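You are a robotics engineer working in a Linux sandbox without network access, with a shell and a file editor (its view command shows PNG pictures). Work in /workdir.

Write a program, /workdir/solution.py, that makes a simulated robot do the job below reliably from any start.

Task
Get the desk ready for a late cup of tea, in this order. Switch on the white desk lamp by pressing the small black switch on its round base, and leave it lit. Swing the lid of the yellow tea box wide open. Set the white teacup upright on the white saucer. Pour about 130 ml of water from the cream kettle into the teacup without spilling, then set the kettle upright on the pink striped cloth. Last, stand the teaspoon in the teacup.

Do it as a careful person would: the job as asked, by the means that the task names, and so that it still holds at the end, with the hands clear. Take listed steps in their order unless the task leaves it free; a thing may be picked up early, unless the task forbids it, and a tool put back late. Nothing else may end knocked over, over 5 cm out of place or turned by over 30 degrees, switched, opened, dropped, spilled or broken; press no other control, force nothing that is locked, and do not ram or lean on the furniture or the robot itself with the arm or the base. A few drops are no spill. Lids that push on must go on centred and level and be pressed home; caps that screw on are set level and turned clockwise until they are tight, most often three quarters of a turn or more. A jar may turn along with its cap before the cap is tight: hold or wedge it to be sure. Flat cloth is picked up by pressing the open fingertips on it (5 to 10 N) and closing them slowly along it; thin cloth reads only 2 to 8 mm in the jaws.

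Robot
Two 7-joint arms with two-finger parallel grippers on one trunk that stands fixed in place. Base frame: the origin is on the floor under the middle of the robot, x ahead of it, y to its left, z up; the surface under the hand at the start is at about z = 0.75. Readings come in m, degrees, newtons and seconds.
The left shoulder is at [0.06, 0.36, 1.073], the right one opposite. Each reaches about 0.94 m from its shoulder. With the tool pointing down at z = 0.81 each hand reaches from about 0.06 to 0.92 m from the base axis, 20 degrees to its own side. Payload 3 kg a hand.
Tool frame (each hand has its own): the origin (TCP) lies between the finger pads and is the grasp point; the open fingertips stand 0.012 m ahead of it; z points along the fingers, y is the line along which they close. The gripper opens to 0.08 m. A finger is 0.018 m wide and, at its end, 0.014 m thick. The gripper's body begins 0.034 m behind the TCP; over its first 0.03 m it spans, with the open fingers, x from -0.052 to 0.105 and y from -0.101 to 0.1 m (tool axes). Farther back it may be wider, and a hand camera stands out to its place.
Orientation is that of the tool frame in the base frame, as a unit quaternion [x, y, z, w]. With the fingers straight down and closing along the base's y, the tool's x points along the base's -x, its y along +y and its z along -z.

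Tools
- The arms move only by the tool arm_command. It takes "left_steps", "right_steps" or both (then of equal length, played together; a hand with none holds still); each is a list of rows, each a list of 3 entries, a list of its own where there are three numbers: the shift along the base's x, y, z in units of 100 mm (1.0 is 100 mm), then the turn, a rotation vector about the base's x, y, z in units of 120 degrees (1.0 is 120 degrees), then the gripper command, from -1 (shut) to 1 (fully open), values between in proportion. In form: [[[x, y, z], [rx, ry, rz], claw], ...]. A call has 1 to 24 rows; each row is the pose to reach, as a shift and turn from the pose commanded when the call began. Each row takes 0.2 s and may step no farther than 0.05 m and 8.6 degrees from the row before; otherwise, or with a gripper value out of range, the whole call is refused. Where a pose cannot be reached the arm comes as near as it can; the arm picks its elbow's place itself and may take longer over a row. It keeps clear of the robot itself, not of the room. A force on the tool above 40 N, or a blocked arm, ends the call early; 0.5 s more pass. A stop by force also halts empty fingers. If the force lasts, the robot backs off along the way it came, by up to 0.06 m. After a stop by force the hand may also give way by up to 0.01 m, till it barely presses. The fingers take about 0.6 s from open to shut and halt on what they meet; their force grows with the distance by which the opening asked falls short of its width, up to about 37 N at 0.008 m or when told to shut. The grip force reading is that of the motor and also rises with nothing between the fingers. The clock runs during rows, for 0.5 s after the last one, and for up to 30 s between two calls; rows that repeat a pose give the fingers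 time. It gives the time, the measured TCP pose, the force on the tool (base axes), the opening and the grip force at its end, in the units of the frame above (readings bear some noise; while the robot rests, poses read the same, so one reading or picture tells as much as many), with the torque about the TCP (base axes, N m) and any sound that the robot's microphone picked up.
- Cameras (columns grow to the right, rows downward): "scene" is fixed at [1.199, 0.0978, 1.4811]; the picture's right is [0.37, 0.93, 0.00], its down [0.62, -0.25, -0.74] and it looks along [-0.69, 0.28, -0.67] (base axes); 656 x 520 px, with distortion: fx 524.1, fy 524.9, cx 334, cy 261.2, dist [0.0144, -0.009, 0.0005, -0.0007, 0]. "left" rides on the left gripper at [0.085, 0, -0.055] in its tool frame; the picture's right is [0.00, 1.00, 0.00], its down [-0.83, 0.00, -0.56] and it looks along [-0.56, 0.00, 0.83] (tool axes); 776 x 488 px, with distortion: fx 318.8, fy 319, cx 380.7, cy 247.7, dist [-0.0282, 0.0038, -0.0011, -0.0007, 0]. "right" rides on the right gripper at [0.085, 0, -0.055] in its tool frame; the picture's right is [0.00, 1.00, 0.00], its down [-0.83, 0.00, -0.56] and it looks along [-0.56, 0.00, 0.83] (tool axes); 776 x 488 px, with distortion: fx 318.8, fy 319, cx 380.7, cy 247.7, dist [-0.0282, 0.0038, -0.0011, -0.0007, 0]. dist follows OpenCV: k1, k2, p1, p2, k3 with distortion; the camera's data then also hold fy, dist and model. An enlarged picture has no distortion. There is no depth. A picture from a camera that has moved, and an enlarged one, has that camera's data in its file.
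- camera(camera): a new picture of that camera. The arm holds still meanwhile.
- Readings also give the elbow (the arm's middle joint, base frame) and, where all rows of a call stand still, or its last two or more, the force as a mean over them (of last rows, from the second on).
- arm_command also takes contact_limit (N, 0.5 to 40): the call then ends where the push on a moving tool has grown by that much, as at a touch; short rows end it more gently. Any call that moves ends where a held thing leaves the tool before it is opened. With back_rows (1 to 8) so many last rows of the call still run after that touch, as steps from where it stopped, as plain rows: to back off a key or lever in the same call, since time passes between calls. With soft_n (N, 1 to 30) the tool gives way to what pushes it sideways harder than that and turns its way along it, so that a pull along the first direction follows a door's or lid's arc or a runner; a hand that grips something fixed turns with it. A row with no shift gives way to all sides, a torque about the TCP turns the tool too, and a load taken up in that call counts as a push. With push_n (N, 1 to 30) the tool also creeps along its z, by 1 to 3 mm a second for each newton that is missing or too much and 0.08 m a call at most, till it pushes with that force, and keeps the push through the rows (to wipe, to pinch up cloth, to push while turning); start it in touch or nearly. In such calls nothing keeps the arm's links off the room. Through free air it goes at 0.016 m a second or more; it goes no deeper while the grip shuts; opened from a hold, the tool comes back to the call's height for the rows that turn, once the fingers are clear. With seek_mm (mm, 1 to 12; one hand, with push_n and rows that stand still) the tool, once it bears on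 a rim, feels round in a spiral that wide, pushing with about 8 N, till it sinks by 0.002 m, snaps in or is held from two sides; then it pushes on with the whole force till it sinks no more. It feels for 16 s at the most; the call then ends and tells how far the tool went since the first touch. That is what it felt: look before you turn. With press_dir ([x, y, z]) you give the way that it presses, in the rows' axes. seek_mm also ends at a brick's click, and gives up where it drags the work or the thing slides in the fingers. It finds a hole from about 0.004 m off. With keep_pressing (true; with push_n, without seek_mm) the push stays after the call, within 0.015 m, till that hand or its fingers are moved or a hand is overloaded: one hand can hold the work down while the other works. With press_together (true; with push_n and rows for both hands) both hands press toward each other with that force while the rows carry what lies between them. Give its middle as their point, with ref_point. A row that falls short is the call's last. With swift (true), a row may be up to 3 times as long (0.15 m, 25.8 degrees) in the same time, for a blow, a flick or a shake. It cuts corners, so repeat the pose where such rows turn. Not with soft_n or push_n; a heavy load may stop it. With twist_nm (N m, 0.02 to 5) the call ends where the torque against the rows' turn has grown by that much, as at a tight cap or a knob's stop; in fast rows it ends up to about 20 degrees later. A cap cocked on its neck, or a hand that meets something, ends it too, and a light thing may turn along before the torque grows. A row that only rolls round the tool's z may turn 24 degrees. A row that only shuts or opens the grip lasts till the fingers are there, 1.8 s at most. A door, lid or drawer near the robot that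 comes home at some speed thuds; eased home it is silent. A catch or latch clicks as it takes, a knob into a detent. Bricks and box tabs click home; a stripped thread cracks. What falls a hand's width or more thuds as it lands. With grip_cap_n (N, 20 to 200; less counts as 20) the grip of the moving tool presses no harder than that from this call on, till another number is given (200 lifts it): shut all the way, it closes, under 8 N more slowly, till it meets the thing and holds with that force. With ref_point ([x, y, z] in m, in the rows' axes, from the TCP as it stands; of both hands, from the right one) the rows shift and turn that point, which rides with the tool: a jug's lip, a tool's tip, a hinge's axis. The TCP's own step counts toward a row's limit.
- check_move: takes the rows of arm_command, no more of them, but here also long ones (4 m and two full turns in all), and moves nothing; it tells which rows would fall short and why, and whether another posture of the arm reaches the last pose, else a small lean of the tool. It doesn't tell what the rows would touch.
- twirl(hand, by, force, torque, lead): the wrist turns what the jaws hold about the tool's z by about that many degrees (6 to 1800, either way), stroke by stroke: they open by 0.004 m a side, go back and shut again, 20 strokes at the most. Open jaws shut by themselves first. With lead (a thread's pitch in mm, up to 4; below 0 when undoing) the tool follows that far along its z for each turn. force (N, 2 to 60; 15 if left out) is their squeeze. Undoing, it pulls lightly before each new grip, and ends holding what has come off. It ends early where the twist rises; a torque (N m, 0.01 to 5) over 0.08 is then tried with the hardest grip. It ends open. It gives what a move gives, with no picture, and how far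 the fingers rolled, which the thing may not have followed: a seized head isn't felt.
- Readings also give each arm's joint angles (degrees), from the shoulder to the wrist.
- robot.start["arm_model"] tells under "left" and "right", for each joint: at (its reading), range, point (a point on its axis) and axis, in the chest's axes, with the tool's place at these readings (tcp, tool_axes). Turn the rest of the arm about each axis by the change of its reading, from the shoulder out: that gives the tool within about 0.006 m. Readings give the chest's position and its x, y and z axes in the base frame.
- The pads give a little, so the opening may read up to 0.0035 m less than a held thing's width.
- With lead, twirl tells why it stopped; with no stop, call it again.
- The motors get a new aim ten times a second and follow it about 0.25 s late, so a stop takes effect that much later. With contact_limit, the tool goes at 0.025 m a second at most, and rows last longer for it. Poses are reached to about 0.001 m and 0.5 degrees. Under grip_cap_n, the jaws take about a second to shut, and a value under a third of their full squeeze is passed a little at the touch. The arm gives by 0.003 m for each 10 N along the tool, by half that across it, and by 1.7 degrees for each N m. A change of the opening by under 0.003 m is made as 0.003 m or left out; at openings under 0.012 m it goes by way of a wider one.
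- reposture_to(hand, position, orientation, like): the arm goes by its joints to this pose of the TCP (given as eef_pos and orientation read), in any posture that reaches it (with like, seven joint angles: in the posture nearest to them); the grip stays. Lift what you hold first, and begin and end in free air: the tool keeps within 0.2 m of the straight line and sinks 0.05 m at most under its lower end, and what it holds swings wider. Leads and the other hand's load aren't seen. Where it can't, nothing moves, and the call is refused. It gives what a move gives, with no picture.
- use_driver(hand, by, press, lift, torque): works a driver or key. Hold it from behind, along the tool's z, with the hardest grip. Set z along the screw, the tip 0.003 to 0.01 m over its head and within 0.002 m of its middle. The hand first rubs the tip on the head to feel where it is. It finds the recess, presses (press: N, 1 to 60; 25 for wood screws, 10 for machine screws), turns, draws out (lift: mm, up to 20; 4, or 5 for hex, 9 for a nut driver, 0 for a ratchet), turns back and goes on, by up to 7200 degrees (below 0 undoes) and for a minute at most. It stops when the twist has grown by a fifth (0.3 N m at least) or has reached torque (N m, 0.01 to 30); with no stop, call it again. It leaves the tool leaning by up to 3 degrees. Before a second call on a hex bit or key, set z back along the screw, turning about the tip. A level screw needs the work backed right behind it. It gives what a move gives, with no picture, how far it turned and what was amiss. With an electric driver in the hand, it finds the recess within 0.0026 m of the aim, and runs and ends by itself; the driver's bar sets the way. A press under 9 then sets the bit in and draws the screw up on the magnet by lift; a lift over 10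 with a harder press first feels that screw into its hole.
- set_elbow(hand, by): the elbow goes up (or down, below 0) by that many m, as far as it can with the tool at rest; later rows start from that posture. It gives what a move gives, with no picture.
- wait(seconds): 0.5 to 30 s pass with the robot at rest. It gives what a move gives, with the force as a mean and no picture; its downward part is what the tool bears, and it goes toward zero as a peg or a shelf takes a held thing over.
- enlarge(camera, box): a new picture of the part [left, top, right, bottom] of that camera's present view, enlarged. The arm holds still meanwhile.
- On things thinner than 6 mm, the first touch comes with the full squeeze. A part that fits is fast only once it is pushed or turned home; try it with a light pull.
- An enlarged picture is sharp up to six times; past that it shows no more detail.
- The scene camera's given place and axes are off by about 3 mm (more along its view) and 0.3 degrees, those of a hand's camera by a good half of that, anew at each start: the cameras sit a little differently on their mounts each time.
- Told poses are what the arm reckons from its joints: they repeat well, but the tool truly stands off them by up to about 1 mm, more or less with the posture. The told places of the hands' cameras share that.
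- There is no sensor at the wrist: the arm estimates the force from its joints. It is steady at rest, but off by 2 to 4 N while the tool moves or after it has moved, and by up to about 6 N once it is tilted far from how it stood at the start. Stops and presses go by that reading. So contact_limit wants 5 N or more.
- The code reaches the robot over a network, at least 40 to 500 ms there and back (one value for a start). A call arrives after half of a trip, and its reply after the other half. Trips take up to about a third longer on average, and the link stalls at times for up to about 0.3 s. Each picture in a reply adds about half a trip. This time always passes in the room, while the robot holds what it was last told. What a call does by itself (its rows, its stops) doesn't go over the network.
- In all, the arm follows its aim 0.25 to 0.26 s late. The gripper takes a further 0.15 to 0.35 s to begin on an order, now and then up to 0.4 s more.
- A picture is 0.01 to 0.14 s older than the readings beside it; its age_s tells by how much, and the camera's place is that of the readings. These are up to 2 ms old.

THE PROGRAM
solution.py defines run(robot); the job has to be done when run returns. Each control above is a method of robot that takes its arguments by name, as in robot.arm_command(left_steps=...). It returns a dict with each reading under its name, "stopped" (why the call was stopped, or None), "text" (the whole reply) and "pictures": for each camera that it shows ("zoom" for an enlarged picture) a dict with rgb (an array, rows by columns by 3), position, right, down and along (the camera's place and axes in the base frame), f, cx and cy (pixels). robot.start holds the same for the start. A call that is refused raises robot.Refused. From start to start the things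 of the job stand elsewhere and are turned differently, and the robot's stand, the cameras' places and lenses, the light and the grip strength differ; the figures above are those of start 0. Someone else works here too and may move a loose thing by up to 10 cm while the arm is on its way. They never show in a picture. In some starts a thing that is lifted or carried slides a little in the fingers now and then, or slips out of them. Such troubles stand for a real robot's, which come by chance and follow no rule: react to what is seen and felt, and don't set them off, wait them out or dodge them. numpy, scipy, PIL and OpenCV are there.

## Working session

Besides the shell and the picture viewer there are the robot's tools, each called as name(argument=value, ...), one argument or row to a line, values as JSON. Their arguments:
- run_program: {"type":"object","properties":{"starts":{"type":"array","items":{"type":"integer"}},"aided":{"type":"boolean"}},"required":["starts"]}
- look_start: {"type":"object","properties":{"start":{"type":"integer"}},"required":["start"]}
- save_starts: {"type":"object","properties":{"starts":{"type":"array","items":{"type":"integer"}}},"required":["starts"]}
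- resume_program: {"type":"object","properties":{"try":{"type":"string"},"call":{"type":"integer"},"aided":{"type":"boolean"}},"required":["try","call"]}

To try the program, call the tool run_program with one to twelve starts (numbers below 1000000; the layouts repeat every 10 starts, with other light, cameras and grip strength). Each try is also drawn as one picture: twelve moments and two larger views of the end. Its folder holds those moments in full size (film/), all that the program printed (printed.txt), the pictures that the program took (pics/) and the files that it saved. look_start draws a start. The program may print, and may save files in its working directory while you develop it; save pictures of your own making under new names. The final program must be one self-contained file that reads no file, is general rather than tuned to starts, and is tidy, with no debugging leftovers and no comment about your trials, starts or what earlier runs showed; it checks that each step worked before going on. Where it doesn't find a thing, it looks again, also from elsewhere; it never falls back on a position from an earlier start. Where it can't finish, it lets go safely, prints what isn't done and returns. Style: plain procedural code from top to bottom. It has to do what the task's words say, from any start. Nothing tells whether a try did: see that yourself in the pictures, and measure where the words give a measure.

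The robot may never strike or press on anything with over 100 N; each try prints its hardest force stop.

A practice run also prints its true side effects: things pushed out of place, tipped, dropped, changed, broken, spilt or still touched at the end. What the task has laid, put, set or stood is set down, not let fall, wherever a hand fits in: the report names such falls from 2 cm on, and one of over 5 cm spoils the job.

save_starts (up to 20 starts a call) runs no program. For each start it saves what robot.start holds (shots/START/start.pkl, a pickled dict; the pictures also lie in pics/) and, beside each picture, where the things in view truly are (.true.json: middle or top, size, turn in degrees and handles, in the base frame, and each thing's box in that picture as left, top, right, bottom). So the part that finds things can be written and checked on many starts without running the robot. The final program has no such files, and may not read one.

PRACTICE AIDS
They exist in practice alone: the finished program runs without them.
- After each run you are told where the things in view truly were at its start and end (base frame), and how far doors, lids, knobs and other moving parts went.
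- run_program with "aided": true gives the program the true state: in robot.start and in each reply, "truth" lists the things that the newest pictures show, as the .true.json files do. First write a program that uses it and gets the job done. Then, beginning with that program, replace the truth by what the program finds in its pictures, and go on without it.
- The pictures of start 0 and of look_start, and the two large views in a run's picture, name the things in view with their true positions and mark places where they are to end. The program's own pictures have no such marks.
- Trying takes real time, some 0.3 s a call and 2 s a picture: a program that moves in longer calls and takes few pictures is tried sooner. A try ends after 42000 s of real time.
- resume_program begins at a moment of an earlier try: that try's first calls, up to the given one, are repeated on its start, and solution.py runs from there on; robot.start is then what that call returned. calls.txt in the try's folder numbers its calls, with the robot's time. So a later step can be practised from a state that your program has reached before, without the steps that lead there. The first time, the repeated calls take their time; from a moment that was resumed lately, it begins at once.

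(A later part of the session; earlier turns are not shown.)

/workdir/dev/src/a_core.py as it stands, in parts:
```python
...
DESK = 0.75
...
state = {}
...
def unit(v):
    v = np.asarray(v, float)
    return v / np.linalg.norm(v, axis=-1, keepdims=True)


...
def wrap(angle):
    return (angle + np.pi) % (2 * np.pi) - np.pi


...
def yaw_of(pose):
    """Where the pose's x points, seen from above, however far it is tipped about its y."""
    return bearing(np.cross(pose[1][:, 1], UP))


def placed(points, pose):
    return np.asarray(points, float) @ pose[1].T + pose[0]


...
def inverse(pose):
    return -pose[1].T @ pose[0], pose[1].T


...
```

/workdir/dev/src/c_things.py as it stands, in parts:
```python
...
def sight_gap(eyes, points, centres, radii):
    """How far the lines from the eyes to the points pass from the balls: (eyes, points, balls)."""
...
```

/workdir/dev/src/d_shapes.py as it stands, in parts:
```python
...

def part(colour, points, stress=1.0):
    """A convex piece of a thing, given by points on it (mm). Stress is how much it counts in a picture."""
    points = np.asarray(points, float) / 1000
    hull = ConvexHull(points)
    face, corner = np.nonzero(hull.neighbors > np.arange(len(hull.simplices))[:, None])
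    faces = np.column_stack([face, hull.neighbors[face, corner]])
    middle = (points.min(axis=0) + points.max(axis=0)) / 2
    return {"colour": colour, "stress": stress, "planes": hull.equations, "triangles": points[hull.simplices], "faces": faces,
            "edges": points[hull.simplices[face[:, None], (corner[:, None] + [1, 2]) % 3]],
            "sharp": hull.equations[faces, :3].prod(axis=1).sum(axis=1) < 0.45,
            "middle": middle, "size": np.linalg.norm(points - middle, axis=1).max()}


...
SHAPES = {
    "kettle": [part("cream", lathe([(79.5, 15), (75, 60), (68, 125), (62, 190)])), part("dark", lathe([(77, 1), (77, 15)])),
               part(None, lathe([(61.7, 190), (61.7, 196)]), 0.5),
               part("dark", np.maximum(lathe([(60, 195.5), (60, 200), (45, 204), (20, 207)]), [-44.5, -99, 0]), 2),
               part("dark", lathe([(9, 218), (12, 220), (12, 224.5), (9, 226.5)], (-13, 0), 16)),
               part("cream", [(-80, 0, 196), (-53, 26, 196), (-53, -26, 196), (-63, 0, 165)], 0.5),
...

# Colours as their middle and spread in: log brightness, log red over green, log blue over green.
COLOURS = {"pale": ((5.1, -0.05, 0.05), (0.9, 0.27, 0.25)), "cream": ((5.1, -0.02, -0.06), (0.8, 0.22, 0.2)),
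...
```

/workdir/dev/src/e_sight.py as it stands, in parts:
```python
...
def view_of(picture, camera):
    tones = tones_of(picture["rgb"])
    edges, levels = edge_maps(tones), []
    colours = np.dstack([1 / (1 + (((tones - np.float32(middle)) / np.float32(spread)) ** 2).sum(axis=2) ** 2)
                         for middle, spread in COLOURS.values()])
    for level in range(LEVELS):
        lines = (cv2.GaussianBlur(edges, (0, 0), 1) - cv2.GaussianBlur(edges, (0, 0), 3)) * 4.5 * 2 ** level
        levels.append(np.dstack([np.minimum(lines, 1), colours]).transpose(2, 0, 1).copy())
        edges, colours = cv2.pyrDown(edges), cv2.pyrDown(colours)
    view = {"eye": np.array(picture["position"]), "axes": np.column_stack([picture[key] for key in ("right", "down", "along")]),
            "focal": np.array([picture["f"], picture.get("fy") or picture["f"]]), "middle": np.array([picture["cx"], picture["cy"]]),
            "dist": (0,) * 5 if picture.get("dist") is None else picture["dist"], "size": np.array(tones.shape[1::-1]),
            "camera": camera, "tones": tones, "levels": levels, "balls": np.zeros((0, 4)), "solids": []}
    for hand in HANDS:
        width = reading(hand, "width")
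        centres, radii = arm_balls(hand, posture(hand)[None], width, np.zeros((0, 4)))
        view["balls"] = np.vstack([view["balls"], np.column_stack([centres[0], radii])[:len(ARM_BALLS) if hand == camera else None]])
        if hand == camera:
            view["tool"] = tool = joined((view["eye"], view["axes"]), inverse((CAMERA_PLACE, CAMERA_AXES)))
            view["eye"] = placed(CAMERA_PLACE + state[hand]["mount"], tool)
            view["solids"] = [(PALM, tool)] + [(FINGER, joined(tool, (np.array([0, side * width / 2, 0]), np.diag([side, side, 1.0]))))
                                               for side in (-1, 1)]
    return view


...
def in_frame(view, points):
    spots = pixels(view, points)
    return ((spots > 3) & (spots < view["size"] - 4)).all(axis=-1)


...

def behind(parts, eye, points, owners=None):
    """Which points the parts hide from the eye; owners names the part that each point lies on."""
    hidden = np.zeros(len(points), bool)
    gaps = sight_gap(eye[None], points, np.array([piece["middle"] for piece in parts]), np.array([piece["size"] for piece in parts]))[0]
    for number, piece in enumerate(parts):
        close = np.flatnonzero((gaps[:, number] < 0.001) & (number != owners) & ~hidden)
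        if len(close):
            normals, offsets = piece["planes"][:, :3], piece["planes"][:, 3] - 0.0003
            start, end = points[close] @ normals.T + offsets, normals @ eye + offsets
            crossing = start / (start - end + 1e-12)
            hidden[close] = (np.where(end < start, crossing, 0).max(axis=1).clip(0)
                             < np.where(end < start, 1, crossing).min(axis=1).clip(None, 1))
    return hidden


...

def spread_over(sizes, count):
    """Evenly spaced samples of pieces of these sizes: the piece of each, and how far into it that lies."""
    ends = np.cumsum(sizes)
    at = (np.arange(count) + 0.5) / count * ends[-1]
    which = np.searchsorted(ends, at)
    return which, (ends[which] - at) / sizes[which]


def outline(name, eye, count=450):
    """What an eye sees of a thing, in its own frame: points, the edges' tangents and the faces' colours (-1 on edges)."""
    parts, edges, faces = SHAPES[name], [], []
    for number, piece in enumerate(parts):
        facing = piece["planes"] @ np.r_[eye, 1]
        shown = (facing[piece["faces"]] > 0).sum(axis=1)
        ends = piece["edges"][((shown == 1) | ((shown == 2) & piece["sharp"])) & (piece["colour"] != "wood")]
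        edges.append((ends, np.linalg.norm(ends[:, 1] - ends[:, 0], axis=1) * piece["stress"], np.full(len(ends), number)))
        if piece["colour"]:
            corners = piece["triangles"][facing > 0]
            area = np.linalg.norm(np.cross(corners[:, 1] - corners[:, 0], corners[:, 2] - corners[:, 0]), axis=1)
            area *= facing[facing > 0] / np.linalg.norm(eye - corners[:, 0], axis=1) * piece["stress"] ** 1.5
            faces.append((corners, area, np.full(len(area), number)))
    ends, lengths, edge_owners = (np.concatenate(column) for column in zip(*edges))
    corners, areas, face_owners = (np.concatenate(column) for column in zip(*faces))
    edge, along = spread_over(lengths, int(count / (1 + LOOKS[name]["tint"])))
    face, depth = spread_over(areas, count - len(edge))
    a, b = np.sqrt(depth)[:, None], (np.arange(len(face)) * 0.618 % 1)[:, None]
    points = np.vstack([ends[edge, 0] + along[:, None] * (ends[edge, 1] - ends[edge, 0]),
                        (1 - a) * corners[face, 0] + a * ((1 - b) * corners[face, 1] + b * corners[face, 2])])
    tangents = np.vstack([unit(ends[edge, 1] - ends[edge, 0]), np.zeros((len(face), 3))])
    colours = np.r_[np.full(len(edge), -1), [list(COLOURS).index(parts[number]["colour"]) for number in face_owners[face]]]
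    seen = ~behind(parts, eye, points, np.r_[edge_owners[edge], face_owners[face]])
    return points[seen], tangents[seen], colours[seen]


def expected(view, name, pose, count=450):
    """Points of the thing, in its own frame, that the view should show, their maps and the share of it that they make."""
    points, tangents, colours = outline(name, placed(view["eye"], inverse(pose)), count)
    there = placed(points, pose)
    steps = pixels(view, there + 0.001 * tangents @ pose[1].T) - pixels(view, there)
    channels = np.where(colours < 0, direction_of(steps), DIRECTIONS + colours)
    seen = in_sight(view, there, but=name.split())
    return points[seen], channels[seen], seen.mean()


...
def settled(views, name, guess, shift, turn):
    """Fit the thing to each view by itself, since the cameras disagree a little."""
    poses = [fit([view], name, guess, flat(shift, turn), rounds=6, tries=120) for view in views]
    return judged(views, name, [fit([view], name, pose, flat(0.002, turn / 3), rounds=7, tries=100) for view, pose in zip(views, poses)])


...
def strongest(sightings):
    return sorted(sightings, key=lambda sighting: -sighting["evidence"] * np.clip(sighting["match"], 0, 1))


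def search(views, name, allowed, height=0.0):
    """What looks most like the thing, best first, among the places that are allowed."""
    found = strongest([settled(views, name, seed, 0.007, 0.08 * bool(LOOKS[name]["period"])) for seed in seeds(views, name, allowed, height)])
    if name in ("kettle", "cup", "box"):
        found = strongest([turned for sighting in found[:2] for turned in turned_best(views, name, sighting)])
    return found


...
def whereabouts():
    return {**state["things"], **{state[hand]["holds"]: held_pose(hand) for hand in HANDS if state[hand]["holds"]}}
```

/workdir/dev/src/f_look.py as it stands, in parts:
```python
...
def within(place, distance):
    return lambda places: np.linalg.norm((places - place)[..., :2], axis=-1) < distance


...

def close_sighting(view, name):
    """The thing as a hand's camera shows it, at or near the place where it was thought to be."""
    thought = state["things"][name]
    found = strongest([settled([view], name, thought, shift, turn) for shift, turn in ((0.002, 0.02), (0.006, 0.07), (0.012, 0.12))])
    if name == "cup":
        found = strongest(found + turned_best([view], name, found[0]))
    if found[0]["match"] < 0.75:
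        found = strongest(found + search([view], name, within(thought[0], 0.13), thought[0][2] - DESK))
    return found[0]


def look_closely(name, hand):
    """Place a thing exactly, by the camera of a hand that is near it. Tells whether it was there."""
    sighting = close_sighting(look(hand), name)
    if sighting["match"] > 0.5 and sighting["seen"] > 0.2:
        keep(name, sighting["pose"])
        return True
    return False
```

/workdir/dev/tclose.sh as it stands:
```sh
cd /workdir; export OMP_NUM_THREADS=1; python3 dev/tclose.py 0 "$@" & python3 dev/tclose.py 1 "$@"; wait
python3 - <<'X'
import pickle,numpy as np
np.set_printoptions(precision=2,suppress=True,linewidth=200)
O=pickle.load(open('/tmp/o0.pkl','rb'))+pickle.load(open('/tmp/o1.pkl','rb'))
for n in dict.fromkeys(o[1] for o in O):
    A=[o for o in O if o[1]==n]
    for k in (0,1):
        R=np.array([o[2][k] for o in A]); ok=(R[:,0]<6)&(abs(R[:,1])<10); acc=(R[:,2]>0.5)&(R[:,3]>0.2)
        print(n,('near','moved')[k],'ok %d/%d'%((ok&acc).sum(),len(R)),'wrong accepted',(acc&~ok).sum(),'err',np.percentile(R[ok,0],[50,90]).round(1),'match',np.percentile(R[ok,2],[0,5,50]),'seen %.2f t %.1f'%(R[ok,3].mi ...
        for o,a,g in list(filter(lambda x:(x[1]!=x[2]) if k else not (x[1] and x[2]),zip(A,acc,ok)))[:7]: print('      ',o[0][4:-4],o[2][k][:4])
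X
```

View /workdir/view/a.png

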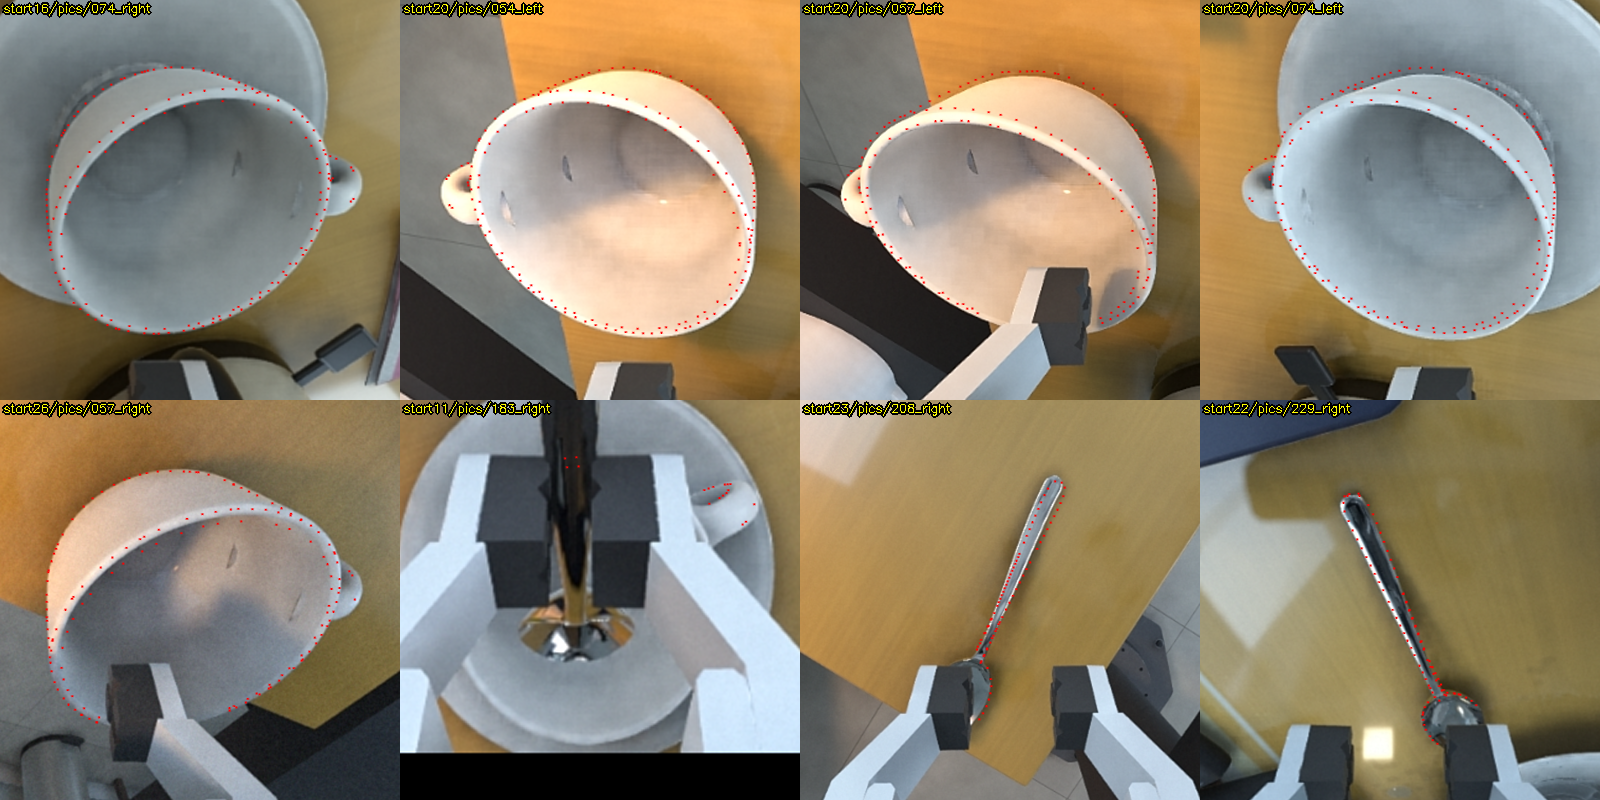

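```bash
cd /workdir
python3 - <<'E'
p='dev/src/e_sight.py'; s=open(p).read()
a=s.index("def behind("); b=s.index("def spread_over(")
s=s[:a]+'''def behind(parts, eye, points, owners=-1, colours=None):
    """Which points the parts hide from the eye.

    For the parts' own points, owners and colours tell what each lies on; where parts of one colour
    overlap, the points of the first count, whichever is in front.
    """
    hidden = np.zeros(len(points), bool)
    gaps = sight_gap(eye[None], points + 0.1 * unit(points - eye), np.array([piece["middle"] for piece in parts]),
                     np.array([piece["size"] for piece in parts]))[0]
    for number, piece in enumerate(parts):
        alike = np.zeros(len(points), bool) if colours is None else colours == piece["colour"]
        close = np.flatnonzero((gaps[:, number] < 0.001) & np.where(alike, number < owners, number != owners) & ~hidden)
        if len(close):
            normals, offsets = piece["planes"][:, :3], piece["planes"][:, 3] - 0.0003
            start, end = points[close] @ normals.T + offsets, normals @ eye + offsets
            crossing = start / (start - end + 1e-12)
            enters = np.maximum(np.where(end < start, crossing, -1).max(axis=1), -1.0 * alike[close])
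            hidden[close] = enters < np.where(end < start, 1, crossing).min(axis=1)
    return hidden


def unhidden(eye, points, balls, solids=(), but=()):
    """Which points are hidden from the eye neither by the balls and solids nor by a thing that is not named."""
    seen = sight_gap(eye[None], points, balls[:, :3], balls[:, 3]).min(axis=-1)[0] > 0
    things = [(SHAPES[name], pose) for name, pose in whereabouts().items() if name not in but and name in ("kettle", "cup", "box")]
    for parts, pose in [*solids, *things]:
        seen[seen] = ~behind(parts, placed(eye, inverse(pose)), placed(points[seen], inverse(pose)))
    return seen


def in_sight(view, points, but=()):
    return in_frame(view, points) & unhidden(view["eye"], points, view["balls"], view["solids"], but)


'''+s[b:]
s=s.replace('''        if piece["colour"]:
''','''        if piece["colour"] is not None:
''')
s=s.replace('''[list(COLOURS).index(parts[number]["colour"]) for number in face_owners[face]]]''','''[parts[number]["colour"] for number in face_owners[face]]]''')
s=s.replace("np.r_[edge_owners[edge], face_owners[face]])","np.r_[edge_owners[edge], face_owners[face]], colours)")
s=s.replace('''(piece["colour"] != "wood")''','''(piece["colour"] != WOOD)''').replace("in COLOURS.values()])","in COLOURS])")
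s=s.replace("return points[seen], channels[seen], seen.mean()","return points[seen], channels[seen], seen.sum() / max(1, len(seen))")
open(p,'w').write(s)
p='dev/src/d_shapes.py'; s=open(p).read()
a=s.index("# Colours as their middle"); s=s[:a].rstrip()+"\n"
for c in ('pale','cream','dark','yellow','pink','steel','wood'): s=s.replace('"%s"'%c,c.upper())
s=s.replace('''def part(''','''# Colours as their middle and their spread in log brightness, log red over green and log blue over green.
PALE, CREAM, DARK, YELLOW, PINK, STEEL, WOOD = range(7)
COLOURS = [((5.1, -0.05, 0.05), (0.9, 0.27, 0.25)), ((5.1, -0.02, -0.06), (0.8, 0.22, 0.2)), ((3.7, -0.05, 0.08), (0.92, 0.35, 0.3)),
           ((4.6, 0.02, -1.15), (1.5, 0.25, 0.6)), ((5.0, 0.3, 0.24), (0.9, 0.2, 0.17)), ((4.9, -0.06, 0.03), (1.5, 0.22, 0.22)),
           ((4.8, 0.17, -0.55), (1.2, 0.28, 0.42))]


def part(''',1)
open(p,'w').write(s)
p='dev/src/f_look.py'; s=open(p).read()
a=s.index("def close_sighting("); b=s.index("def look_closely(")
s=s[:a]+'''def likeliest(name, sightings):
    """The strongest sighting; one that has the thing turned otherwise than before has to be clearly stronger."""
    before = state["things"].get(name)
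    for sighting in sightings if before else ():
        sighting["evidence"] *= 1 - (0.25 if name == "box" else 0.06) * min(1, abs(wrap(yaw_of(sighting["pose"]) - yaw_of(before))) / 0.6)
    return strongest(sightings)[0]


def close_sighting(view, name):
    """The thing as a hand's camera shows it, at or near the place where it was thought to be."""
    thought = state["things"][name]
    found = [settled([view], name, thought, shift, turn) for shift, turn in ((0.002, 0.02), (0.006, 0.07), (0.012, 0.12))]
    return likeliest(name, found + search([view], name, within(thought[0], 0.13), thought[0][2] - DESK))


'''+s[b:]
open(p,'w').write(s)
p='dev/tclose.py'; s=open(p).read()
s=s.replace("        res=[]\n","        res=[]\n        if d['arms'][d['cam']]['holds']=='spoon': continue\n"); open(p,'w').write(s)
E
time bash dev/tclose.sh box,cup,spoon 2>&1 | grep -v -i warn
```

```text
box near ok 20/20 wrong accepted 0 err [1.6 2.5] match [1.06 1.09 1.45] seen 1.00 t 0.6
box moved ok 20/20 wrong accepted 0 err [1.6 2.5] match [1.06 1.08 1.45] seen 1.00 t 0.5
cup near ok 40/49 wrong accepted 9 err [2.  2.8] match [0.52 0.65 1.17] seen 0.84 t 0.9
       start14/052_right [  1.78 -84.96   1.1    0.99]
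       start24/056_right [   2.09 -138.47    0.94    0.86]
       start26/054_right [  1.42 -81.45   1.22   1.  ]
       start26/057_right [   0.88 -125.96    0.79    0.85]
       start28/054_right [  2.69 170.75   0.66   0.85]
       start10/055_left [ 1.54 17.53  0.89  1.  ]
       start27/059_left [  1.05 -61.46   1.08   0.85]
cup moved ok 26/49 wrong accepted 23 err [2.2 2.9] match [0.52 0.65 1.18] seen 0.84 t 0.9
       start14/052_right [  1.77 -84.94   1.1    0.99]
       start14/070_right [  0.62 -95.68   1.25   1.  ]
       start16/056_right [  0.66 -73.03   1.18   1.  ]
       start16/074_right [  0.65 -77.19   1.25   1.  ]
       start20/054_left [ 1.65 74.66  0.72  1.  ]
       start22/052_right [  2.7  133.92   0.98   0.87]
       start24/053_right [  2.19 -74.85   1.2    1.  ]
spoon near ok 39/40 wrong accepted 1 err [1.2 3.3] match [0.75 0.81 1.14] seen 0.51 t 0.9
       start29/230_right [9.18 0.9  1.19 0.46]
spoon moved ok 39/40 wrong accepted 1 err [1.1 3.4] match [0.75 0.81 1.14] seen 0.51 t 0.8
       start29/230_right [15.04 -0.12  1.2   0.45]
real	1m58.822s
user	3m33.425s
sys	0m1.461s
```

```bash
cd /workdir; ls; ls dev dev/src; wc -l dev/src/*.py dev/*.py
```

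```text
__pycache__
dev
pics
runs
shots
solution.py
start0
view
dev:
calib.py
e20.py
exp.sh
grid.py
k0.py
kin0.py
lib0.py
mont.py
off.py
old
ovl.py
plans.py
pv.py
src
stub.py
t1.py
tab.py
tclose.py
tclose.sh
tfind.py
tfind.sh
truth.py

dev/src:
a_core.py
b_arm.py
c_things.py
d_shapes.py
e_sight.py
f_look.py
m_hands.py
n_steps.py
o_kettle.py
p_pour.py
q_spoon.py
   114 dev/src/a_core.py
   405 dev/src/b_arm.py
    69 dev/src/c_things.py
    86 dev/src/d_shapes.py
   308 dev/src/e_sight.py
    41 dev/src/f_look.py
   221 dev/src/m_hands.py
   140 dev/src/n_steps.py
   163 dev/src/o_kettle.py
    44 dev/src/p_pour.py
    85 dev/src/q_spoon.py
    65 dev/calib.py
    16 dev/e20.py
    22 dev/grid.py
    74 dev/k0.py
    13 dev/kin0.py
    56 dev/lib0.py
    17 dev/mont.py
    32 dev/off.py
    16 dev/ovl.py
    26 dev/plans.py
    34 dev/pv.py
    48 dev/stub.py
    17 dev/t1.py
    10 dev/tab.py
    18 dev/tclose.py
    16 dev/tfind.py
    43 dev/truth.py
  2199 total
```

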